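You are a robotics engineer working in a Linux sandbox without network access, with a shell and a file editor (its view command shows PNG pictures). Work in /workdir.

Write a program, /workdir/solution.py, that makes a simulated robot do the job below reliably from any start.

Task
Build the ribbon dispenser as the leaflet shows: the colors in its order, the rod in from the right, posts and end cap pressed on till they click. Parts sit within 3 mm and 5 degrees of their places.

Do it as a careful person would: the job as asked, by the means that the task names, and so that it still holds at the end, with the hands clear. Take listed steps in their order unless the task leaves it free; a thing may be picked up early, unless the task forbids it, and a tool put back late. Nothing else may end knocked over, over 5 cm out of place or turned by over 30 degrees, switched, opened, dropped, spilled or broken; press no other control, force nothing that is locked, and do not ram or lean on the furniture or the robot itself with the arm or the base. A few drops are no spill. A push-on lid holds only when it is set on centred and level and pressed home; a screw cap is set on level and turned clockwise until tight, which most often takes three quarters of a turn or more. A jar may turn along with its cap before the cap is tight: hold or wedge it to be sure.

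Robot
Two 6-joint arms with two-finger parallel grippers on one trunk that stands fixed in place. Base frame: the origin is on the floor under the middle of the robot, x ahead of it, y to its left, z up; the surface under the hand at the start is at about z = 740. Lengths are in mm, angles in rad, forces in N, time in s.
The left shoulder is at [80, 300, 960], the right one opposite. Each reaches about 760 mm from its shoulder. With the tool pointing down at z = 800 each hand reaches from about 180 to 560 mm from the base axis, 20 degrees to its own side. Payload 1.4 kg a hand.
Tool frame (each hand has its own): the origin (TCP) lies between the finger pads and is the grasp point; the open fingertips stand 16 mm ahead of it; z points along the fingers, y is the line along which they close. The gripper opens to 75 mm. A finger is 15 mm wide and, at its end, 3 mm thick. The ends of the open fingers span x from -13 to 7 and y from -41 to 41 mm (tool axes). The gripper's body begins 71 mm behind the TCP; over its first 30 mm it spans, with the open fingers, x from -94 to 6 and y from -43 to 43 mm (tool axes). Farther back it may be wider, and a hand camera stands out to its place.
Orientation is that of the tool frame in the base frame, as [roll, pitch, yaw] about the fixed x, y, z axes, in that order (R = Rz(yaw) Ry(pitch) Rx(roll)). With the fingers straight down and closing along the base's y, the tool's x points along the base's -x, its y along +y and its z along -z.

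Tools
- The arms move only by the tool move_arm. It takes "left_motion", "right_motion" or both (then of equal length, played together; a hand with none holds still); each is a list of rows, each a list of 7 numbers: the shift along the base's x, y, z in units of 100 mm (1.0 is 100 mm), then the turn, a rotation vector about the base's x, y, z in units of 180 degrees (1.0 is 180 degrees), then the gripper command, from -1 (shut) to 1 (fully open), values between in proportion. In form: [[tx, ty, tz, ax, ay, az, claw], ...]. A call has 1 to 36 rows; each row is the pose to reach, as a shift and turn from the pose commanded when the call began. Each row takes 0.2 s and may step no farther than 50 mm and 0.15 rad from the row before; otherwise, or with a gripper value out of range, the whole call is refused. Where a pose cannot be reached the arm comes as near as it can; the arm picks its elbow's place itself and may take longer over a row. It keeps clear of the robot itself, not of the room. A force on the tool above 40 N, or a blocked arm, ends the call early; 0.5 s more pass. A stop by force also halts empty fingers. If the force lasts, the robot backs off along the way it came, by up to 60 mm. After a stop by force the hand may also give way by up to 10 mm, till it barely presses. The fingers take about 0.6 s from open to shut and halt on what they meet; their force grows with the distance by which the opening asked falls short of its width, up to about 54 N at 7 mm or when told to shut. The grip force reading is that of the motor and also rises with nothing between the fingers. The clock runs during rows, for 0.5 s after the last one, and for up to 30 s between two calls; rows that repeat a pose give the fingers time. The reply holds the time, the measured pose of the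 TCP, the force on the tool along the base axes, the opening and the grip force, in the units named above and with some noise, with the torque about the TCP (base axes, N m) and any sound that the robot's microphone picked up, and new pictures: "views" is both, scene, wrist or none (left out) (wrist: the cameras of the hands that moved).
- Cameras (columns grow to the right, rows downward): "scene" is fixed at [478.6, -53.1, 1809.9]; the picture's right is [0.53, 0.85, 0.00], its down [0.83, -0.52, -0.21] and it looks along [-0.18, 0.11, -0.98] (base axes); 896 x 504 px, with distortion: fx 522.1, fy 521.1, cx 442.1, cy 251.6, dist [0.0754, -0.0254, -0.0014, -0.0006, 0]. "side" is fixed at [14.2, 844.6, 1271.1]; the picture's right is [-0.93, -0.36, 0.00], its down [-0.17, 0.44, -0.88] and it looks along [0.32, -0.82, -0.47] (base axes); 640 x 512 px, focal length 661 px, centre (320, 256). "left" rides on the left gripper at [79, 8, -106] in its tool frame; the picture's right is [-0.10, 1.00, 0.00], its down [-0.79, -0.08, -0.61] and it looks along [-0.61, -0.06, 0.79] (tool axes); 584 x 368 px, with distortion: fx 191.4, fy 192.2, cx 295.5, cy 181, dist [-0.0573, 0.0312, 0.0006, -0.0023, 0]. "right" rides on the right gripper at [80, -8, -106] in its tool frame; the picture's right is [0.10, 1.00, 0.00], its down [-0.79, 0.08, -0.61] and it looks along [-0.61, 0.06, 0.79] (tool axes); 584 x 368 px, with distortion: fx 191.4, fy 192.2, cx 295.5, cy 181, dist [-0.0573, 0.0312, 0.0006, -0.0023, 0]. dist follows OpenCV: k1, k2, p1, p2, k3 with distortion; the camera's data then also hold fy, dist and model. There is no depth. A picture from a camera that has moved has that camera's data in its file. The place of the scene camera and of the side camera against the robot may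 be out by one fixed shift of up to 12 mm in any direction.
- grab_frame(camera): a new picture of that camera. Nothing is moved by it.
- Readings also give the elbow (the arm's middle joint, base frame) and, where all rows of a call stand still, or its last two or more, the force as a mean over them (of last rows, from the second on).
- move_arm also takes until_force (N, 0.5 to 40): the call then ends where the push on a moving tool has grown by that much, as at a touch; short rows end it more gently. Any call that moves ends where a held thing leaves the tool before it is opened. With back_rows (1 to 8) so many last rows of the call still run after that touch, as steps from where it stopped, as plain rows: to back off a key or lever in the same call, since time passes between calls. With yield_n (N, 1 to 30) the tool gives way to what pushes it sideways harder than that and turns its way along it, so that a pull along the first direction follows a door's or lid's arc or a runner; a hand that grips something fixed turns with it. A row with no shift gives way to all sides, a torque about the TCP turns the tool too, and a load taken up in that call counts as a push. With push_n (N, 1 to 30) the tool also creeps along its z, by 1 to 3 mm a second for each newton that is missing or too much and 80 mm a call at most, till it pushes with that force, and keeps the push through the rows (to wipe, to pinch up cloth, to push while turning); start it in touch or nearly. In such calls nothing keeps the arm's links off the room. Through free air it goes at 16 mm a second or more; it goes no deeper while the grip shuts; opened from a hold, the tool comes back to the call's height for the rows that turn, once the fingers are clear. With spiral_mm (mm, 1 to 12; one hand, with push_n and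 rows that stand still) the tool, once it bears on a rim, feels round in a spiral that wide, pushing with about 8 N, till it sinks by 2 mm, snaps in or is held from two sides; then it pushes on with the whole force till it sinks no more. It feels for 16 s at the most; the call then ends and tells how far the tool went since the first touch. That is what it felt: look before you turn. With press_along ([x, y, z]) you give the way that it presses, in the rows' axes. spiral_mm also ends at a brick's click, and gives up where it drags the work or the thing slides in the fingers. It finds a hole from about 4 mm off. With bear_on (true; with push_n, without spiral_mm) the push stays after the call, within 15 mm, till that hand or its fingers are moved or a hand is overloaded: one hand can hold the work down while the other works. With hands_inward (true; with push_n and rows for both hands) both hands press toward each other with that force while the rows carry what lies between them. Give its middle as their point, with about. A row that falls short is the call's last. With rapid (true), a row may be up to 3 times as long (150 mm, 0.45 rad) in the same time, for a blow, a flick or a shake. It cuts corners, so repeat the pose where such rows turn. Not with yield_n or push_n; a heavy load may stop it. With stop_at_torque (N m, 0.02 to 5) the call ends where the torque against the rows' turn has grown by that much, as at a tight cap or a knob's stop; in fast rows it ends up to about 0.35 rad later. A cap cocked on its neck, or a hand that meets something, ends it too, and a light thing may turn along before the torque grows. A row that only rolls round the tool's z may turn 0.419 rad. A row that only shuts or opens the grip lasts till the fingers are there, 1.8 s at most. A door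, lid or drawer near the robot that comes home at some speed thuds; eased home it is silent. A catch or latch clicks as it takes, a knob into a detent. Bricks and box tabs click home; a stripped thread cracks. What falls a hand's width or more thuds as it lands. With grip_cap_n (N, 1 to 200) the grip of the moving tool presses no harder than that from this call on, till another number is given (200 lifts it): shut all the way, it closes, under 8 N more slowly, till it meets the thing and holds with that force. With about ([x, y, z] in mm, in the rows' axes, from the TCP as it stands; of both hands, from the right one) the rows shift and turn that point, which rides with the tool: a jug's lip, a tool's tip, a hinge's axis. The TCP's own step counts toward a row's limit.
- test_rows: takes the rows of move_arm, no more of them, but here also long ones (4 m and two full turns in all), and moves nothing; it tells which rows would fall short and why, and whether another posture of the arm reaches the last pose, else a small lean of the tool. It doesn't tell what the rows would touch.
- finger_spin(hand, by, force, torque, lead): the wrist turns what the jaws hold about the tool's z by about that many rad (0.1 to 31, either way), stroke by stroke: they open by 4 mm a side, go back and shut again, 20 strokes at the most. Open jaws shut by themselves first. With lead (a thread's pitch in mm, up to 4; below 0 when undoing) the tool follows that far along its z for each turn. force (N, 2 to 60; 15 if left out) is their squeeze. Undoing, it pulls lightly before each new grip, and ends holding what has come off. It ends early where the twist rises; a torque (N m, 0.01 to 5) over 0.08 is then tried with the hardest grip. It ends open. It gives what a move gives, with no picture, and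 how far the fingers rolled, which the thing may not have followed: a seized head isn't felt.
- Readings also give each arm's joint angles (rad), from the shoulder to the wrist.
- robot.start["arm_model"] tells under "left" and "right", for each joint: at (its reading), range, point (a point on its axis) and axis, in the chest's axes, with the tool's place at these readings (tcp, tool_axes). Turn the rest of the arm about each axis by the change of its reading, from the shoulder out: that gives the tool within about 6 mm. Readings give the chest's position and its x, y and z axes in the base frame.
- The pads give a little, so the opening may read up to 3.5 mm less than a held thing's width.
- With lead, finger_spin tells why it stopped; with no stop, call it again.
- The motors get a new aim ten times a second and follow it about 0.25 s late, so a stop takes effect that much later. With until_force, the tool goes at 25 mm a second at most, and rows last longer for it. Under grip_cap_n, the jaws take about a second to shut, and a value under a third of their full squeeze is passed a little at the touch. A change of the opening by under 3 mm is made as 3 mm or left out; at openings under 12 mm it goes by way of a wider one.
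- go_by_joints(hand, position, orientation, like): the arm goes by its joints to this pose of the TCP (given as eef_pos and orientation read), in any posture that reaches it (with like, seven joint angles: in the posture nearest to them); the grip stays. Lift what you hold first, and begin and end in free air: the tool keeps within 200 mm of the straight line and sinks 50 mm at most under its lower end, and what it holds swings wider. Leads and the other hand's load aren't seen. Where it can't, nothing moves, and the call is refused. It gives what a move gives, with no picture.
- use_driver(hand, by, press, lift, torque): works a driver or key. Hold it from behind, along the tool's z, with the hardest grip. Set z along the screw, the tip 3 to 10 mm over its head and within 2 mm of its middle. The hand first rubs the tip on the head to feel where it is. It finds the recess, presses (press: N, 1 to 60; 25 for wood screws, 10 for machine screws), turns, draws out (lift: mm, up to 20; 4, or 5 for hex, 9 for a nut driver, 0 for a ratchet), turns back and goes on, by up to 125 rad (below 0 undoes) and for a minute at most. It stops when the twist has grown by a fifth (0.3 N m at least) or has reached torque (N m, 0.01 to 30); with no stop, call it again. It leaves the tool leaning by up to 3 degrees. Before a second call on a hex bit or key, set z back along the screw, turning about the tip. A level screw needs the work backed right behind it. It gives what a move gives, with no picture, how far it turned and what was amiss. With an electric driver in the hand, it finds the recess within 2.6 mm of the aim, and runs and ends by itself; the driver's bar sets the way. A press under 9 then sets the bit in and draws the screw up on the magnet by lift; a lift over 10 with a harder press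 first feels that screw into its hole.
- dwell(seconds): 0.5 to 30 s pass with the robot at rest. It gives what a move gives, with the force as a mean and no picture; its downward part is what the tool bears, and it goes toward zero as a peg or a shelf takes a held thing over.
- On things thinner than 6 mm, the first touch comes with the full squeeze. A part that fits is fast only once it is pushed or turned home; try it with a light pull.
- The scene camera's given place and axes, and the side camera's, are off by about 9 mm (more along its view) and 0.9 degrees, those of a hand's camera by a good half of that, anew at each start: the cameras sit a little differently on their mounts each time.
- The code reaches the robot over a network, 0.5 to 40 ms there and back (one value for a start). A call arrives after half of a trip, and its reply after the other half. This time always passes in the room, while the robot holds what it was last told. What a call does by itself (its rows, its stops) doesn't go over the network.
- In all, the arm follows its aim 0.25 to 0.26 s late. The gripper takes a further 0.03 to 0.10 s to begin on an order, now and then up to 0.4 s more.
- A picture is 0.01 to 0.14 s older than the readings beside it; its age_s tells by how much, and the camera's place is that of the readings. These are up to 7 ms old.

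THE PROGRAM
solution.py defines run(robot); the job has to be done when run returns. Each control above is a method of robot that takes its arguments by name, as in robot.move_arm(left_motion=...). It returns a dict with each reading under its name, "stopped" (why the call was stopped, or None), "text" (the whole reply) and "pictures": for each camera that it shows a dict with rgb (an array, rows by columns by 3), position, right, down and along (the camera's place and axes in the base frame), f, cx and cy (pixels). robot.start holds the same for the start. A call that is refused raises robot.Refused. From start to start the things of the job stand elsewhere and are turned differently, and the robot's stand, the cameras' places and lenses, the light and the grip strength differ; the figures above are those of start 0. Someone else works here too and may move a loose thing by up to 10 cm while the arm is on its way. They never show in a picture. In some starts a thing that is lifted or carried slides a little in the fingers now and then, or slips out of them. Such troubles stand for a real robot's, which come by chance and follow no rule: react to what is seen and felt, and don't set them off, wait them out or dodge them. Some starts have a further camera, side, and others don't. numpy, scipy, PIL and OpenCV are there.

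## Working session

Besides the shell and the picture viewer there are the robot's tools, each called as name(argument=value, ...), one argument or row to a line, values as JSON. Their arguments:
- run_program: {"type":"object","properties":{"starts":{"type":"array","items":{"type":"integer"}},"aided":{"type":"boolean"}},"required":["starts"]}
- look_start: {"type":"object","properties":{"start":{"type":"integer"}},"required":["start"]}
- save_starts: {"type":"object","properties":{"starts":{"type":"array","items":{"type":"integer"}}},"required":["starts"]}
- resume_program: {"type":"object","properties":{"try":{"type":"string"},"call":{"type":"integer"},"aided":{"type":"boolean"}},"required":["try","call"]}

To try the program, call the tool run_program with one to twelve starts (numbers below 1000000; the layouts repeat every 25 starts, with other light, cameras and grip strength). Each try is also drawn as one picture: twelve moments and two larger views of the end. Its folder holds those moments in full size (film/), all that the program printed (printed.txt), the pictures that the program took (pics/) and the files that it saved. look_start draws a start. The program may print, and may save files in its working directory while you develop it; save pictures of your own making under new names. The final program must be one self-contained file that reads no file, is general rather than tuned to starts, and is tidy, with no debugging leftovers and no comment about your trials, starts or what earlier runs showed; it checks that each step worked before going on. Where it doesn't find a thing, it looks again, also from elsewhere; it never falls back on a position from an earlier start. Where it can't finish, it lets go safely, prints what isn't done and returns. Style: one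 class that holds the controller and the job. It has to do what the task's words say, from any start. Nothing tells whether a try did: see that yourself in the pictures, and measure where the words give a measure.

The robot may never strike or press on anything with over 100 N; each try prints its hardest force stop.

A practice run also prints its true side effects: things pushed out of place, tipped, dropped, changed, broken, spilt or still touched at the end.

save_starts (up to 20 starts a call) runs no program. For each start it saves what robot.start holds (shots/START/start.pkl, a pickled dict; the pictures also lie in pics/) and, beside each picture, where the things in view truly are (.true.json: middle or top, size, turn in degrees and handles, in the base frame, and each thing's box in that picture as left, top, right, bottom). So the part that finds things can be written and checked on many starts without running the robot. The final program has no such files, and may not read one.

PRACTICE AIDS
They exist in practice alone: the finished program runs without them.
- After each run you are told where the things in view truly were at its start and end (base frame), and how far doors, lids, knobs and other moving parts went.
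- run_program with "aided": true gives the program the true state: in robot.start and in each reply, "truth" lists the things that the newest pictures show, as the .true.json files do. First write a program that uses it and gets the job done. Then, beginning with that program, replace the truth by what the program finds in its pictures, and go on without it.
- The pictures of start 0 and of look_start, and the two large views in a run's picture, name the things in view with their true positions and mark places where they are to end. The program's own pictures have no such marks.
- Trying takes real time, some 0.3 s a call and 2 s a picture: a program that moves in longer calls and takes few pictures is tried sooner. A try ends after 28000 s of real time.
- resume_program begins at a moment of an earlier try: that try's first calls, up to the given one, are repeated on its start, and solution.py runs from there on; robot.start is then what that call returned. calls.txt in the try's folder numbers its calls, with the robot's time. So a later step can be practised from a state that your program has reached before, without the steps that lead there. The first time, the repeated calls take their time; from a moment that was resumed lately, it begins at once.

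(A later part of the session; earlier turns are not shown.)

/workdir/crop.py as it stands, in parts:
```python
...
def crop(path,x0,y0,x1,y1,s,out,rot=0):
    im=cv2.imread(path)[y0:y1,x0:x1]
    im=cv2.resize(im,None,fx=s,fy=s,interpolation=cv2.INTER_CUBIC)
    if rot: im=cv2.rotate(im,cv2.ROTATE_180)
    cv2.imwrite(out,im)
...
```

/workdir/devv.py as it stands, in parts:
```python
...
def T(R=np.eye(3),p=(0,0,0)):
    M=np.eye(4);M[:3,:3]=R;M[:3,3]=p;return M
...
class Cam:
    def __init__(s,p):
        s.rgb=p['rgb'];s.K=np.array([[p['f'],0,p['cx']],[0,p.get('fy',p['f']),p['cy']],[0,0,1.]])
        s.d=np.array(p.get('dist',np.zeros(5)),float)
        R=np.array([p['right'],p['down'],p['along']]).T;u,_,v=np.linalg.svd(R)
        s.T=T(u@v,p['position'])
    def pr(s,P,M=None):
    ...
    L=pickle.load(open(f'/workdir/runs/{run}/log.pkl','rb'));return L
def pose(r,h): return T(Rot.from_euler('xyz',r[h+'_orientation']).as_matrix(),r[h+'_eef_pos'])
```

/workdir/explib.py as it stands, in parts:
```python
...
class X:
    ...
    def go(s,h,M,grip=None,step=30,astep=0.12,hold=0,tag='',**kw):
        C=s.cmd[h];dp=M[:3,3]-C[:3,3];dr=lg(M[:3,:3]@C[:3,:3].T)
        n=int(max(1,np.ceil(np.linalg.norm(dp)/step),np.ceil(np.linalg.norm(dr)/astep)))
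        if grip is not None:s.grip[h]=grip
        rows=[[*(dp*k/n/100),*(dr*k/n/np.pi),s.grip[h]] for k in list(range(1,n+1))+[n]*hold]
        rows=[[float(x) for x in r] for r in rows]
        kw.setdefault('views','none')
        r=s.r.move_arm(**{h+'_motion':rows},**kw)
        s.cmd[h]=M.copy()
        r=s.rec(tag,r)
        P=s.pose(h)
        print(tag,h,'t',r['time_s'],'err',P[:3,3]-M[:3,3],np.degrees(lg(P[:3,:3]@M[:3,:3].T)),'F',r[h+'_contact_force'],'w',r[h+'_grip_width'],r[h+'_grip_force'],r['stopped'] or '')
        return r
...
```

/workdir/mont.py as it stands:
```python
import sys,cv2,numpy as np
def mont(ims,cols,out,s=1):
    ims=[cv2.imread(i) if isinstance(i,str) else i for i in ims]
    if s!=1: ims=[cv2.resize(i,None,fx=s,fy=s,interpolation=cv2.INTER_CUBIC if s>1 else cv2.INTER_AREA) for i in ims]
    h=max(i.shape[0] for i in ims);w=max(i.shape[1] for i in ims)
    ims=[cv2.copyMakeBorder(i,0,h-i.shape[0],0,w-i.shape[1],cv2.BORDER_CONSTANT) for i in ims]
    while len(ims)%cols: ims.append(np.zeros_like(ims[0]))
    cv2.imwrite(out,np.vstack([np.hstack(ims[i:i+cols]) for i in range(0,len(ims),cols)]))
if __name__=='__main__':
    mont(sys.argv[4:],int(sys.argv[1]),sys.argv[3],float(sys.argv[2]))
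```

View /workdir/tmp/a.png

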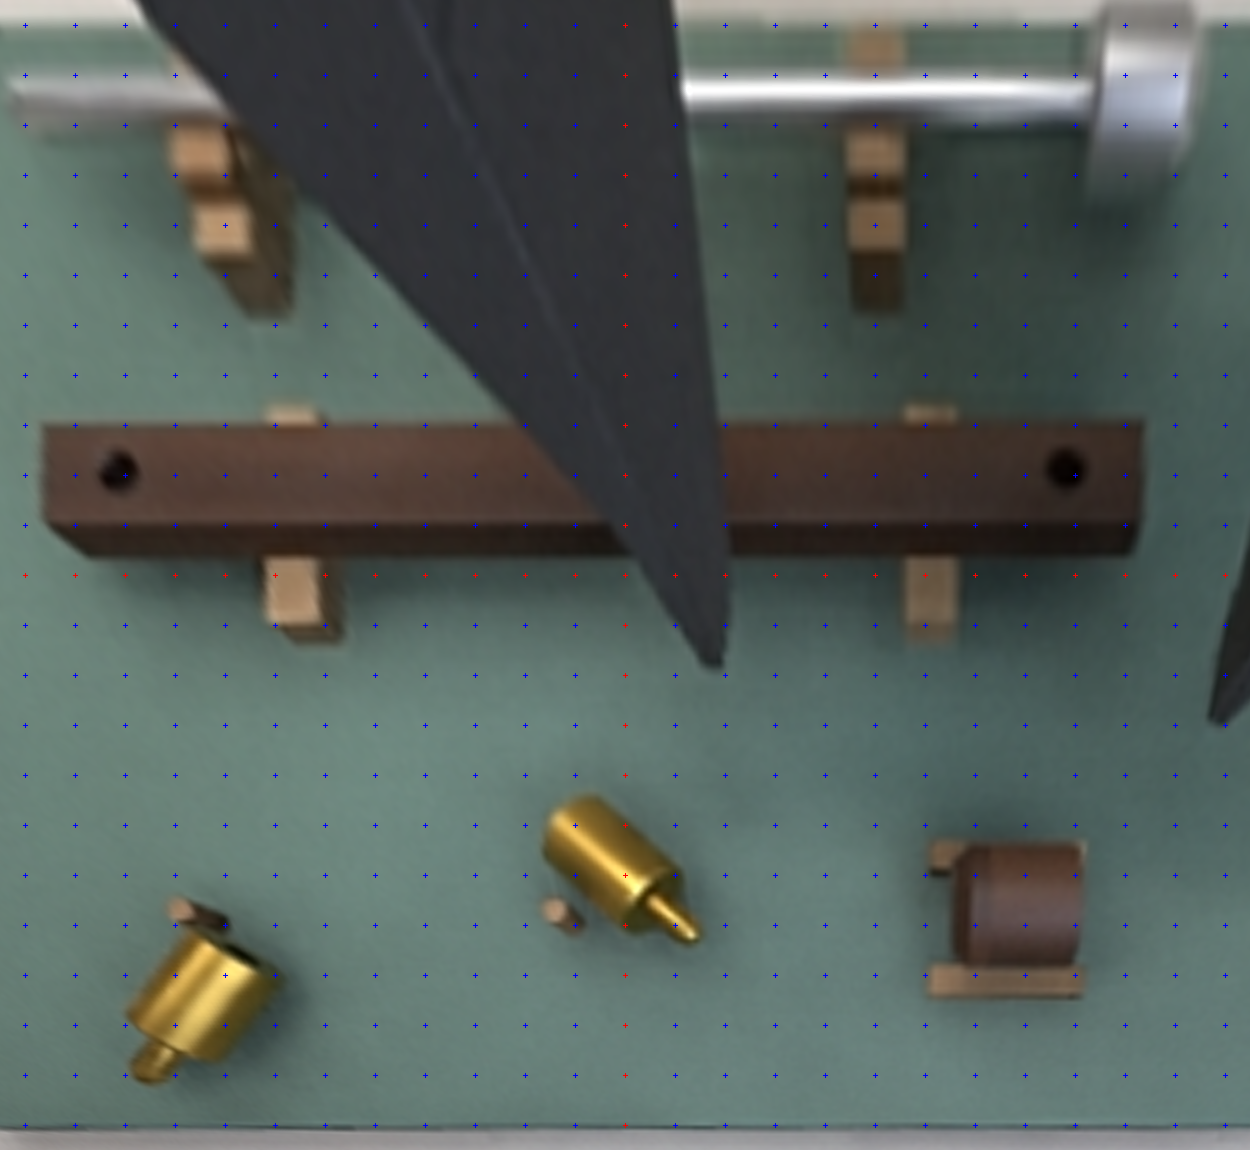

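```bash
mkdir -p /workdir/src; cd /workdir; cat > src/a_geo.py <<'E'
import itertools

import cv2
import numpy as np
from scipy.spatial import ConvexHull
from scipy.spatial.transform import Rotation

DEG = np.pi / 180
EX, EY, EZ = np.eye(3)
TABLE = 740.0


# ---------------------------------------------------------------- rigid motions

def unit(v):
    v = np.asarray(v, float)
    return v / np.maximum(np.linalg.norm(v, axis=-1, keepdims=True), 1e-12)


def rot(v):
    """The rotation matrix of a rotation vector."""
    return cv2.Rodrigues(np.asarray(v, float))[0]


def rotvec(R):
    return Rotation.from_matrix(R).as_rotvec()


def frame(p=(0, 0, 0), R=None):
    M = np.eye(4)
    M[:3, 3] = p
    if R is not None:
        M[:3, :3] = R
    return M


def flat(p, yaw):
    return frame(p, rot(EZ * yaw))


def inv(M):
    return frame(-M[:3, :3].T @ M[:3, 3], M[:3, :3].T)


def apply(M, P):
    return np.asarray(P, float) @ M[:3, :3].T + M[:3, 3]


def nudge(d):
    """The motion of six numbers: a shift and a rotation vector."""
    return frame(d[:3], rot(d[3:]))


def gap(A, B):
    """The six numbers that lead from frame A to frame B, in A's axes."""
    D = inv(A) @ B
    return np.r_[D[:3, 3], rotvec(D[:3, :3])]


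def shifted(M, d):
    return frame(M[:3, 3] + d, M[:3, :3])


def yaw_of(M):
    return np.arctan2(M[1, 0], M[0, 0])


def wrap(a):
    return (a + np.pi) % (2 * np.pi) - np.pi


def squared(R):
    u, _, v = np.linalg.svd(R)
    return u @ v


def sigma(shift, turn):
    """Standard deviations of a pose from millimetres and degrees."""
    return np.r_[np.broadcast_to(shift, 3), np.broadcast_to(turn, 3) * DEG].astype(float)
E
cat > src/b_shapes.py <<'E'


# ---------------------------------------------------------------- the look of things

# Per material: log brightness, log red/green and log blue/green against the table, and their spreads.
MATERIALS = {
    "table": (0.00, 0.00, 0.00, 0.15, 0.015),
    "felt": (-0.48, -0.25, -0.07, 0.15, 0.025),
    "wood": (-0.25, 0.24, -0.28, 0.15, 0.035),
    "holder": (-0.40, 0.25, -0.30, 0.25, 0.06),
    "slot": (-1.35, 0.25, -0.28, 0.25, 0.08),
    "white": (0.05, -0.01, 0.02, 0.15, 0.025),
    "card": (0.00, 0.01, -0.03, 0.15, 0.03),
    "pink": (-0.50, 0.50, 0.25, 0.20, 0.07),
    "green": (-0.55, -0.70, -0.38, 0.20, 0.12),
    "yellow": (-0.25, 0.24, -1.00, 0.20, 0.14),
    "purple": (-1.00, 0.40, 0.70, 0.20, 0.10),
    "walnut": (-1.10, 0.33, -0.12, 0.22, 0.06),
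    "brass": (-0.50, 0.22, -1.10, 0.45, 0.20),
    "steel": (-0.10, -0.03, 0.02, 0.45, 0.05),
    "bore": (-1.80, 0.15, -0.20, 0.50, 0.30),
    "hand": (-1.45, -0.05, 0.10, 0.25, 0.06),
    "unknown": (0.00, 0.00, 0.00, 99.0, 99.0),
}
MATERIAL = {name: i for i, name in enumerate(MATERIALS)}
TINT = np.array([m[:3] for m in MATERIALS.values()])
TINT_SPREAD = np.array([(m[3], m[4], m[4]) for m in MATERIALS.values()])
TO_TINT = np.array([[0, 1, 0], [1, -1, 0], [0, -1, 1]], float)


class Solid:
    """A convex piece of a thing; `trust` weighs its edges in a fit."""

    def __init__(self, points, material, trust=1.0):
        points = np.asarray(points, float)
        hull = ConvexHull(points)
        _, first, face = np.unique(np.round(hull.equations, 4) + 0.0, axis=0, return_index=True, return_inverse=True)
        face = face.ravel()
        self.normals, self.offsets = hull.equations[first, :3], -hull.equations[first, 3]
        edges = [(s[(k + 1) % 3], s[(k + 2) % 3], face[i], face[j])
                 for i, s in enumerate(hull.simplices) for k, j in enumerate(hull.neighbors[i])
                 if i < j and face[i] != face[j]]
        a, b, self.face_a, self.face_b = np.array(edges).T
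        self.ends = np.stack([points[a], points[b]], 1)
        self.sharp = np.sum(self.normals[self.face_a] * self.normals[self.face_b], 1) < 0.8
        self.points = points[hull.vertices]
        self.middle = (points.min(0) + points.max(0)) / 2
        self.radius = np.linalg.norm(points - self.middle, axis=1).max()
        self.material, self.trust = MATERIAL[material], trust


def box(x, y, z, material, trust=1.0):
    return Solid(list(itertools.product(x, y, z)), material, trust)


def about(middle, size):
    return middle - size / 2, middle + size / 2


def lathe(profile, material, at=(0, 0, 0), axis=2, trust=1.0, sides=24):
    """A turned piece from (place along the axis, radius) pairs."""
    a = (np.arange(sides) + 0.5) * 2 * np.pi / sides
    grow = 2 / (1 + np.cos(np.pi / sides))
    rings = np.concatenate([np.c_[grow * r * np.cos(a), grow * r * np.sin(a), np.full(sides, z)] for z, r in profile])
    return Solid(np.roll(rings, axis + 1, 1) + at, material, trust)


def prism(x, outline, material, trust=1.0):
    return Solid([(u, y, z) for u in x for y, z in outline], material, trust)


# The base: x runs to the dispenser's right, y to its back, z up from the table.
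BASE_HALF, BASE_TOP = (108.0, 68.0), 28.0
SLOT_X, SLOT_Y, SLOT_FLOOR = 42.5 * np.arange(-2, 3), 20.0, 16.0
BAY_X = (SLOT_X[1:] + SLOT_X[:-1]) / 2
PEG_X, PEG_Y, PEG_TOP = (-85.0, 85.0), -48.0, 36.0
AXLE_Z = 58.0
# Parts have their middle as origin. The axis of a divider, spool, rod or cap is its x, that of a post its z.
DIVIDER_HALF, DIVIDER_HOLE = (3.0, 35.0, 31.0), 11.0
SPOOL_R, SPOOL_HALF = 28.0, 15.0
ROD_HALF, ROD_R, HEAD_R, HEAD_FROM = 105.0, 4.0, 11.0, 91.0
CAP_HALF, CAP_R = 11.0, 11.0
POST_HALF, POST_R, POST_SHOULDER = 15.0, 8.0, 5.0
BAR_HALF = (98.0, 9.0, 4.5)
BOARD_HALF, BOARD_TOP = (130.0, 110.0), 8.0
RACK_X, RACK_Y = 46.0 * np.arange(-2, 3), -55.0
NEST_X, NEST_Y, NEST_Z = 64.0 * np.arange(-1.5, 2), 62.0, 36.0
ROD_REST, BAR_REST, CAP_REST = (0.0, 71.0, 24.0), (0.0, 5.0, 20.5), (75.0, -70.0, 19.0)
STUD_X, STUD_Y = (-80.0, -10.0), -70.0


def base_shape():
    solids = [box(about(0, 2 * BASE_HALF[0]), about(0, 2 * BASE_HALF[1]), (0, BASE_TOP), "wood")]
    solids += [box(about(x, 7.0), about(SLOT_Y, 71.0), (BASE_TOP - 1, BASE_TOP + 0.05), "slot") for x in SLOT_X]
    solids += [prism(about(x, 33.0), [(SLOT_Y + s * y, z) for y, z in ((8, 28), (20, 28), (20, 34), (18, 36))], "wood", 0.0)
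               for x in BAY_X for s in (-1, 1)]
    solids += [lathe([(BASE_TOP, 3.0), (PEG_TOP - 1, 3.0), (PEG_TOP, 2.2)], "brass", (x, PEG_Y, 0)) for x in PEG_X]
    return solids


def divider_shape():
    t, w, h = DIVIDER_HALF
    corner = [(s * (w - 10 + 10 * np.cos(a)), h - 10 + 10 * np.sin(a)) for s in (-1, 1) for a in np.linspace(0, np.pi / 2, 5)]
    return [prism((-t, t), corner + [(-w, -h), (w, -h)], "white"),
            lathe([(-t - 0.05, 5.0), (t + 0.05, 5.0)], "unknown", (0, 0, DIVIDER_HOLE), 0, 0.0, 12)]


def spool_shape(colour):
    w = SPOOL_HALF
    return [lathe([(-w + 2, SPOOL_R - 1), (w - 2, SPOOL_R - 1)], colour, axis=0, sides=36),
            lathe([(-w, SPOOL_R), (-w + 2, SPOOL_R)], "card", axis=0, sides=36),
            lathe([(w - 2, SPOOL_R), (w, SPOOL_R)], "card", axis=0, sides=36),
            lathe([(-w - 0.05, 7.0), (w + 0.05, 7.0)], "bore", axis=0)]


def rod_shape():
    return [lathe([(-ROD_HALF, 1.5), (-ROD_HALF + 8, ROD_R), (HEAD_FROM, ROD_R)], "steel", axis=0),
            lathe([(HEAD_FROM, HEAD_R), (ROD_HALF, HEAD_R)], "steel", axis=0)]


def cap_shape():
    return [lathe([(-CAP_HALF, 8.0), (-CAP_HALF + 3, CAP_R), (CAP_HALF, CAP_R)], "walnut", axis=0),
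            lathe([(0, 4.0), (CAP_HALF + 0.05, 4.0)], "bore", axis=0, trust=0.3)]


def post_shape():
    return [lathe([(-POST_HALF, POST_R), (POST_SHOULDER, POST_R)], "brass"),
            lathe([(POST_SHOULDER, 2.8), (POST_HALF - 3, 2.8), (POST_HALF, 1.2)], "brass", sides=12),
            lathe([(-POST_HALF - 0.05, 3.5), (0, 3.5)], "bore", trust=0.3, sides=12)]


def bar_shape():
    x, y, z = BAR_HALF
    return [box((-x, x), (-y, y), (-z, z), "walnut")] + [
        lathe([(-z - 0.05, 3.6), (z + 0.05, 3.6)], "bore", (u, 0, 0), trust=0.5, sides=12) for u in PEG_X]


def plate():
    return box(about(0, 2 * BOARD_HALF[0]), about(0, 2 * BOARD_HALF[1]), (0, BOARD_TOP), "felt")


def spool_board_shape():
    solids = [plate()]
    solids += [box(about(x + s * 6.0, 5.0), about(RACK_Y, 70.0), (BOARD_TOP, 20), "holder", 0.5) for x in RACK_X for s in (-1, 1)]
    solids += [box(about(x, 30.0), about(NEST_Y + s * 19.0, 8.0), (BOARD_TOP, 13), "holder", 0.0) for x in NEST_X for s in (-1, 1)]
    return solids


def rod_board_shape():
    solids = [plate()]
    solids += [box(about(x, 10.0), about(BAR_REST[1], 36.0), (BOARD_TOP, 16), "holder", 0.5) for x in (-60, 60)]
    for x in (-70, 50):
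        solids.append(box(about(x, 10.0), about(ROD_REST[1], 36.0), (BOARD_TOP, 20), "holder", 0.5))
        solids += [box(about(x, 10.0), about(ROD_REST[1] + s * 8.0, 7.0), (20, 25), "holder", 0.5) for s in (-1, 1)]
    solids += [box(about(CAP_REST[0], 30.0), about(CAP_REST[1] + s * 12.0, 6.0), (BOARD_TOP, 12), "holder", 0.5) for s in (-1, 1)]
    solids += [lathe([(BOARD_TOP, 2.3), (16, 2.3)], "holder", (x, STUD_Y, 0), trust=0.5, sides=12) for x in STUD_X]
    return solids


def finger_shape(side):
    """A finger in the tool's axes, its pad at y = 0 and its back toward `side`."""
    def piece(*levels):
        return Solid([(x, side * y, z) for z, xs, ys in levels for x in xs for y in ys], "hand")
    return [piece((16, (-3, 4), (0, 2)), (8, (-10, 6), (0, 3.5)), (-20, (-28, 7), (1, 12))),
            piece((-20, (-28, 7), (1, 12)), (-50, (-60, 7), (2, 24))),
            piece((-50, (-60, 7), (2, 24)), (-62, (-92, 7), (3, 28)), (-70, (-92, 7), (3, 28)))]


def palm_shape():
    return [box((-94, 6), (-48, 48), (-101, -60), "hand", 0.0),
            lathe([(-200, 32.0), (-101, 32.0)], "hand", (-44, 0, 0), trust=0.0, sides=12)]
E
cat > src/c_view.py <<'E'


# ---------------------------------------------------------------- pictures

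class Picture:
    """One picture with its lens. `pose` is the camera's frame as the robot gave it."""

    def __init__(self, data):
        self.rgb = np.asarray(data["rgb"], np.float32)
        self.focal = np.array([data["f"], data.get("fy", data["f"])], float)
        self.centre = np.array([data["cx"], data["cy"]], float)
        self.lens = np.array(data.get("dist", np.zeros(5)), float)
        self.size = np.array(self.rgb.shape[1::-1])
        self.pose = frame(data["position"], squared(np.array([data["right"], data["down"], data["along"]]).T))
        corners = self.rays(np.array([(0, 0), (1, 0), (0, 1), (1, 1)]) * self.size)
        self.field = (corners[:, :2] / corners[:, 2:]).max(0), (corners[:, :2] / corners[:, 2:]).min(0)

    def bend(self, xy):
        k1, k2, p1, p2, k3 = self.lens
        x, y = xy[..., 0], xy[..., 1]
        r = x * x + y * y
        g = 1 + r * (k1 + r * (k2 + r * k3))
        return np.stack([x * g + 2 * p1 * x * y + p2 * (r + 2 * x * x), y * g + p1 * (r + 2 * y * y) + 2 * p2 * x * y], -1)

    def pixels(self, Q):
        """Pixels of points in the camera's frame; those out of its field are held near its rim."""
        xy = Q[..., :2] / np.maximum(Q[..., 2:], 1e-3)
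        return self.bend(np.clip(xy, 1.25 * self.field[1], 1.25 * self.field[0])) * self.focal + self.centre

    def rays(self, uv):
        """Unit rays through pixels, in the camera's frame."""
        aim = (np.asarray(uv, float) - self.centre) / self.focal
        xy = aim.copy()
        for _ in range(12):
            xy += 0.7 * (aim - self.bend(xy))
        return unit(np.concatenate([xy, np.ones_like(xy[..., :1])], -1))

    def inside(self, uv, margin=2):
        return np.all((uv >= margin) & (uv <= self.size - 1 - margin), -1)

    def read(self, uv, image=None):
        """Colours at an array (n, m, 2) of pixels."""
        return cv2.remap(self.rgb if image is None else image, uv.astype(np.float32), None, cv2.INTER_LINEAR,
                         borderMode=cv2.BORDER_REPLICATE)


class Body:
    """A thing, a hand or a camera. `local` is its frame in that of its parent."""

    def __init__(self, name, solids=(), local=None, parent=None):
        self.name, self.solids, self.parent = name, list(solids), parent
        self.local = np.eye(4) if local is None else local
        self.state = None

    @property
    def pose(self):
        return self.local if self.parent is None else self.parent.pose @ self.local

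    @property
    def place(self):
        return self.pose[:3, 3]

    def line(self):
        """The body and those that it rides on."""
        return [self] + ([] if self.parent is None else self.parent.line())


def cast(bodies, eye, rays):
    """What rays from one point meet first: distance, index of the body, material and the face's upward part."""
    with np.errstate(divide="ignore"):
        depth = np.where(rays[:, 2] < 0, (TABLE - eye[2]) / rays[:, 2], np.inf)
    owner = np.full(len(rays), -1)
    material = np.where(np.isfinite(depth), MATERIAL["table"], MATERIAL["unknown"])
    upward = np.ones(len(rays))
    for index, body in enumerate(bodies):
        M = body.pose
        start, local = M[:3, :3].T @ (eye - M[:3, 3]), rays @ M[:3, :3]
        for solid in body.solids:
            to = solid.middle - start
            spare = to @ to - solid.radius ** 2
            near = np.flatnonzero(local @ to > np.sqrt(spare)) if spare > 0 else np.arange(len(rays))
            room = solid.offsets - solid.normals @ start
            front = np.flatnonzero(room < 0)
            if not len(near) or not len(front):
                continue
            slope = local[near] @ solid.normals.T
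            enter = room[front] / np.minimum(slope[:, front], -1e-9)
            face, t = enter.argmax(1), enter.max(1)
            hit = (t < depth[near]) & np.all(slope * t[:, None] <= room + 1e-4, 1)
            where = near[hit]
            depth[where], owner[where], material[where] = t[hit], index, solid.material
            upward[where] = solid.normals[front[face[hit]]] @ M[2, :3]
    return depth, owner, material, upward


def expected_tint(material, upward):
    """Mean and spread of the colour of faces; those that look sideways get less light."""
    tint, spread = TINT[material].copy(), TINT_SPREAD[material].copy()
    aside = np.clip(1 - upward, 0, 1.2)
    tint[:, 0] -= 0.33 * aside ** 2
    spread[:, 0] = np.hypot(spread[:, 0], 0.2 * aside)
    return tint, spread


class Edges:
    """Points on the edges of bodies as a camera should see them, with the change of colour across each."""

    def __init__(self, picture, eye, bodies, scene, spacing=3.0):
        self.picture = picture
        to_eye = inv(eye)
        found = [self.outline(k, j, solid, to_eye @ body.pose, spacing)
                 for k, body in enumerate(bodies) for j, solid in enumerate(body.solids) if solid.trust > 0]
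        self.body, self.piece, self.point, self.trust, self.pixel, self.normal, seen = (
            np.concatenate(part) for part in zip(*found))
        far = np.linalg.norm(seen, axis=1)
        sides = [picture.rays(self.pixel + s * 1.3 * self.normal) for s in (-1, 1)]
        rays = np.concatenate([unit(seen)] + sides) @ eye[:3, :3].T
        depth, owner, material, upward = (a.reshape(3, -1) for a in cast(scene, eye[:3, 3], rays))
        (tint_a, spread_a), (tint_b, spread_b) = (expected_tint(material[s], upward[s]) for s in (1, 2))
        step, variance = tint_b - tint_a, spread_a ** 2 + spread_b ** 2 + 0.015 ** 2
        self.contrast = np.sqrt(np.sum(step ** 2 / variance, 1))
        self.filter = (step / variance) @ TO_TINT / np.maximum(self.contrast, 1e-3)[:, None] ** 2
        self.material, self.upward = material[1:].T, upward[1:].T
        own = np.array([scene.index(b) for b in bodies])[self.body]
        clear = np.all((owner[1:] == own) | (depth[1:] > far - 3 - 0.03 * far), 0)
        known = np.all(material[1:] != MATERIAL["unknown"], 0)
        self.keep((depth[0] > far - 0.6) & clear & known & np.any(owner[1:] == own, 0) & (self.contrast > 1.3))

    def outline(self, k, j, solid, M, spacing):
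        """Evenly spaced points on the outline and the creases of one solid, whose frame in the camera is M."""
        front = solid.normals @ inv(M)[:3, 3] > solid.offsets
        a, b = front[solid.face_a], front[solid.face_b]
        ends = solid.ends[(a != b) | (a & b & solid.sharp)]
        cuts = np.ceil(np.linalg.norm(ends[:, 1] - ends[:, 0], axis=1) / 8).astype(int)
        edge = np.repeat(np.arange(len(ends)), cuts)
        step = (ends[edge, 1] - ends[edge, 0]) / cuts[edge, None]
        begin = ends[edge, 0] + step * (np.arange(len(edge)) - (np.cumsum(cuts) - cuts)[edge])[:, None]
        near, far = (self.picture.pixels(apply(M, P)) for P in (begin, begin + step))
        length = np.linalg.norm(far - near, axis=1) * (self.picture.inside(near) | self.picture.inside(far))
        total = np.cumsum(length)
        marks = np.arange(spacing / 2, total[-1] if len(total) else 0, spacing)
        at = np.searchsorted(total, marks)
        point = begin[at] + step[at] * (1 - (total[at] - marks) / length[at])[:, None]
        seen = apply(M, point)
        pixel = self.picture.pixels(seen)
        along = unit(self.picture.pixels(apply(M, point + 0.02 * step[at])) - pixel)
        good = self.picture.inside(pixel, 4) & (seen[:, 2] > 15)
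        n = good.sum()
        return (np.full(n, k), np.full(n, j), point[good], np.full(n, solid.trust), pixel[good],
                along[good] @ np.array([[0, 1.0], [-1, 0]]), seen[good])

    def keep(self, which):
        for name, value in list(vars(self).items()):
            if isinstance(value, np.ndarray):
                setattr(self, name, value[which])

    def search(self, reach, count=4):
        """The best steps of the right colour within `reach` pixels of each point: their offsets and strengths."""
        self.offset, self.strength = np.zeros((2, len(self.pixel), count))
        if not len(self.pixel):
            return
        s = np.arange(-np.ceil(reach) - 2, np.ceil(reach) + 2.1, 0.5)
        line = self.pixel[:, None] + s[None, :, None] * self.normal[:, None]
        along = self.normal[:, None, ::-1] * (1, -1)
        colour = sum(self.picture.read(line + t * along) for t in (-1, 0, 1)) / 3 + 6
        logs = np.einsum("nsc,nc->ns", np.log(colour), self.filter)
        wide = logs[:, 6:] - logs[:, :-6]
        mean = (colour[:, 6:] + colour[:, :-6]) / 2
        before, here, after = (np.einsum("nsc,nc->ns", (colour[:, 4 + i:len(s) - 2 + i] - colour[:, 2 + i:len(s) - 4 + i]) / mean,
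                                         self.filter) for i in (-1, 0, 1))
        peak = (here > before) & (here >= after) & (here > 0) & self.picture.inside(line[:, 3:-3], 1)
        strength = np.where(peak, np.clip(np.minimum(wide, 2.5 * here), 0, 1), 0)
        fine = 0.25 * (before - after) / np.minimum(before - 2 * here + after, -1e-9)
        order = np.argsort(-strength * np.exp(-0.5 * (s[3:-3] / (2 * reach)) ** 2), 1)[:, :count]
        self.offset = np.take_along_axis(s[3:-3] + np.clip(fine, -0.25, 0.25), order, 1)
        self.strength = np.take_along_axis(strength, order, 1)

    def match(self, moved, width):
        """For points moved along their normals: the offset of the step that suits each best, and how well (0 to 1)."""
        suit = np.clip((self.strength - 0.1) / 0.45, 0, 1) * np.exp(-0.5 * ((self.offset - moved[:, None]) / width) ** 2)
        best = suit.argmax(1)[:, None]
        return np.take_along_axis(self.offset, best, 1)[:, 0], np.take_along_axis(suit, best, 1)[:, 0]
E
cat > dev.py <<'E'
import glob,pickle,json,sys,time
for f in sorted(glob.glob('/workdir/src/[a-c]_*.py')): exec(compile(open(f).read(),f,'exec'))
from mont import mont
np.set_printoptions(precision=2,suppress=True,linewidth=170)
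def load(run): return pickle.load(open(glob.glob(f'/workdir/runs/{run}*/log.pkl')[0],'rb'))
def rpose(r,h): return frame(r[h+'_eef_pos'],Rotation.from_euler('xyz',r[h+'_orientation']).as_matrix())
def d6(d): return np.r_[d[:3],d[3:]/DEG]
def jac(pic,eye,E,bodies,variables,cam):
    """normal displacement per unit of each variable's 6 numbers"""
    X=np.zeros((len(E.point),3))
    for k,b in enumerate(bodies): X[E.body==k]=apply(b.pose,E.point[E.body==k])
    Q=apply(inv(eye),X)
    G=np.stack([np.sum((pic.pixels(Q+0.01*eye[i,:3])-pic.pixels(Q))*E.normal,1)/0.01 for i in range(3)],1)
    J=[]
    for v in variables:
        s=np.array([v in b.line() for b in bodies],float)[E.body]-(v in cam.line())
        M=v.pose
        J.append(s[:,None]*np.c_[G@M[:3,:3],np.cross(X-M[:3,3],G)@M[:3,:3]])
    return np.hstack(J),G,X
def fit(views,priors,reaches=(20,10,5,3,3),extra=None):
    """views: list of (pic,cam,bodies,scene[,setup]); priors: {body:sigma6}"""
    V=list(priors);sig=np.concatenate([np.maximum(priors[v],1e-6) for v in V]);tot=np.zeros(len(sig))
    for reach in reaches:
        Es=[];Js=[]
        for pic,cam,bodies,scene in views:
            E=Edges(pic,cam.pose,bodies,scene);E.search(reach);Es.append(E);J,E.G,E.X=jac(pic,cam.pose,E,bodies,V,cam);Js.append(J)
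        d=np.zeros(len(sig))
        for w in np.geomspace(reach/1.5,max(reach/5,0.7),5):
            A=np.diag(1/sig**2);b=-tot/sig**2
            for E,J in zip(Es,Js):
                o,s=E.match(J@d,w);W=s*E.trust*np.minimum(E.contrast/4,1)/w**2
                A=A+J.T@(J*W[:,None]);b=b+J.T@(W*o);E.res=o-J@d;E.suit=s
            d=np.linalg.solve(A,b)
        tot+=d
        for i,v in enumerate(V): v.local=v.local@nudge(d[6*i:6*i+6])
    return Es
def overlay(pic,E,k=2.5,crop=None):
    im=cv2.resize(pic.rgb[...,::-1].astype(np.uint8),None,fx=k,fy=k,interpolation=cv2.INTER_CUBIC)
    o,s=E.match(np.zeros(len(E.pixel)),1.0)
    for p,n,oo,ss in zip(E.pixel,E.normal,o,s):
        q=(p+.5)*k-.5
        cv2.circle(im,tuple(np.round(q*16).astype(int)),16,(0,255,0) if ss>.5 else (0,200,255) if ss>.15 else (0,0,255),-1,cv2.LINE_AA,4)
    if crop: im=im[int(crop[1]*k):int(crop[3]*k),int(crop[0]*k):int(crop[2]*k)]
    return im
AX=lambda yaw,tilt: rot(EZ*yaw*DEG)
def world(truth):
    tb={t['name']:t for t in truth};W={}
    def fl(t): return flat([*t['centre'][:2],TABLE],t['yaw']*DEG)
    W['base']=Body('base',base_shape(),fl(tb['dispenser base']))
    bar=tb['dark guide bar'];rb=Body('rb',rod_board_shape(),fl(bar)@frame([0,-5,0]));W['rb']=rb
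    ds=[t for t in truth if 'divider' in t['name']];c=np.mean([t['centre'] for t in ds],0)
    sb=Body('sb',spool_board_shape(),flat([c[0],c[1],TABLE],ds[0]['yaw']*DEG)@frame([0,-RACK_Y,0]));W['sb']=sb
    for i,x in enumerate(RACK_X): W[f'd{i}']=Body(f'd{i}',divider_shape(),frame([x,RACK_Y,39]),sb)
    for x,c in zip(NEST_X,('yellow','purple','pink','green')): W[c]=Body(c,spool_shape(c),frame([x,NEST_Y,NEST_Z]),sb)
    W['rod']=Body('rod',rod_shape(),frame(ROD_REST),rb);W['bar']=Body('bar',bar_shape(),frame(BAR_REST),rb);W['cap']=Body('cap',cap_shape(),frame(CAP_REST),rb)
    return W
E
cat > t1.py <<'E'
from dev import *
L=load('003');W=world(L[0][1]['truth'])
views=[];pri={};tags=[];meta=[]
for tag,r in L:
    for h in('left','right'):
        if h in r.get('pictures',{}) and h+'_eef_pos' in r and not tag.startswith('lg'):
            pic=Picture(r['pictures'][h]);tool=rpose(r,h)
            cam=Body('cam',local=pic.pose.copy());t=Body('tool',palm_shape(),inv(pic.pose)@tool,cam)
            fs=[Body('f',finger_shape(s),frame([0,s*r[h+'_grip_width']/2,0]),t) for s in(-1,1)]
            B=list(W.values())
            v=(pic,cam,[W['base'],W['rb'],W['sb']],B+[t]+fs)
            t0=time.time();E=fit([v],{cam:sigma(15,3)})[0]
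            print(tag,h,d6(gap(pic.pose,cam.pose)),len(E.res),E.suit.mean().round(2),round(time.time()-t0,2))
            views.append((pic,cam,B,B+[t]+fs));pri[cam]=sigma(15,3);tags.append(tag+h[0]);meta.append((t,fs))
for k in('base','rb','sb'): pri[W[k]]=sigma((.5,.5,0),(0,0,.3))
Es=fit(views,pri,(4,3,3))
for t,v,E in zip(tags,views,Es): print(t,d6(gap(v[0].pose,v[1].pose)),len(E.res),E.suit.mean().round(2),np.sqrt(np.average(E.res**2,weights=E.suit)).round(2))
def ov(t):
    i=tags.index(t);pic,cam,B,S=views[i]
    E=Edges(pic,cam.pose,B+meta[i][1],S);E.search(3);return overlay(pic,E,1.6)
mont([ov(t) for t in('r4r','r3r','r12r','r10r','l1l','l4l')],2,'tmp/a.png')
E
python3 t1.py
```

```text
start left [ 2.83  9.49 -0.33  1.4  -2.09  1.87] 893 0.61 0.11
start right [ 9.83 -0.89 -6.74 -0.86 -1.04 -0.23] 846 0.67 0.1
r0 right [ 8.06  3.13 -8.23 -0.24 -0.39  0.23] 517 0.59 0.07
r1 right [15.39  4.11 -6.42 -0.36 -1.72 -0.24] 444 0.61 0.07
r2 right [ 4.75  3.68 -8.35 -0.06 -0.06  0.4 ] 619 0.58 0.08
r3 right [ 7.11  2.16 -7.11 -0.67  0.1   0.13] 629 0.61 0.08
r4 right [12.78  3.16 -4.63 -0.09 -1.62 -0.38] 408 0.59 0.06
r5 right [ 9.25  2.17 -7.55 -0.57 -0.24 -0.03] 352 0.64 0.06
r6 right [ 9.5   1.   -8.51 -0.54 -0.67 -0.2 ] 332 0.78 0.08
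r7 right [ 9.62  2.82 -8.77 -0.2   0.03 -0.13] 287 0.79 0.06
r9 right [ 7.39  1.49 -4.81 -0.74 -0.72  0.01] 733 0.53 0.09
r10 right [ 7.02 -0.4  -5.23 -0.78 -1.09 -0.08] 876 0.37 0.1
r11 right [10.84  0.9  -4.39 -0.74 -1.33 -0.01] 656 0.44 0.07
r12 right [ 8.18  0.63 -8.76  0.21 -0.79 -0.29] 631 0.7 0.08
r13 right [ 7.55  6.2  -6.55  1.6  -0.63 -0.32] 526 0.71 0.08
l1 left [-0.93  4.63 -2.64  0.46 -1.34  1.62] 643 0.52 0.08
l2 left [-2.11 11.89  2.89  1.97 -0.92  2.07] 190 0.8 0.05
l3 left [ 9.21  5.17  8.13 -1.68 -2.92  0.19] 331 0.58 0.07
l4 left [ 9.18  3.17  5.74 -1.48 -3.01 -0.24] 454 0.53 0.08
startl [ 8.67 11.61  0.52  1.83 -2.46  1.6 ] 1438 0.65 0.43
startr [10.08  2.58 -8.55 -0.47 -1.08 -0.19] 1492 0.68 0.4
r0r [ 4.71  0.81 -9.65 -0.64 -0.39  0.18] 751 0.69 0.4
r1r [ 6.76  2.38 -8.27 -0.7  -0.65  0.02] 754 0.63 0.36
r2r [ 5.25  2.61 -7.67 -0.36 -0.87  0.21] 829 0.68 0.34
r3r [ 7.03  3.64 -7.74 -0.32 -0.69  0.1 ] 870 0.67 0.43
r4r [ 3.34  1.86 -9.21 -0.97 -0.41  0.15] 641 0.54 0.48
r5r [ 5.7   1.63 -8.07 -0.76 -0.61  0.29] 788 0.58 0.41
r6r [  9.29  -1.84 -10.1   -0.59  -1.01   0.04] 558 0.66 0.34
r7r [ 8.09  4.96 -5.8  -0.25  0.05  0.37] 622 0.67 0.32
r9r [ 8.81  3.99 -7.63 -0.25 -1.07  0.  ] 1211 0.68 0.4
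r10r [ 7.67  2.06 -6.8  -0.25 -1.24 -0.05] 1339 0.61 0.45
r11r [ 9.12  2.35 -7.62 -0.43 -0.95 -0.11] 918 0.68 0.38
r12r [ 9.3   1.16 -8.48  0.39 -1.11  0.15] 625 0.71 0.4
r13r [ 8.19  2.76 -8.66  0.45 -0.93  0.06] 641 0.71 0.42
l1l [ 4.77 10.38  0.84  1.64 -2.17  1.81] 1148 0.63 0.43
l2l [ 7.06 12.81  3.6   2.2  -1.92  1.57] 820 0.57 0.43
l3l [ 8.87  3.31  5.06 -1.65 -2.86  0.11] 919 0.54 0.48
l4l [ 9.58  1.87  3.34 -1.4  -3.05 -0.33] 1070 0.56 0.46
```

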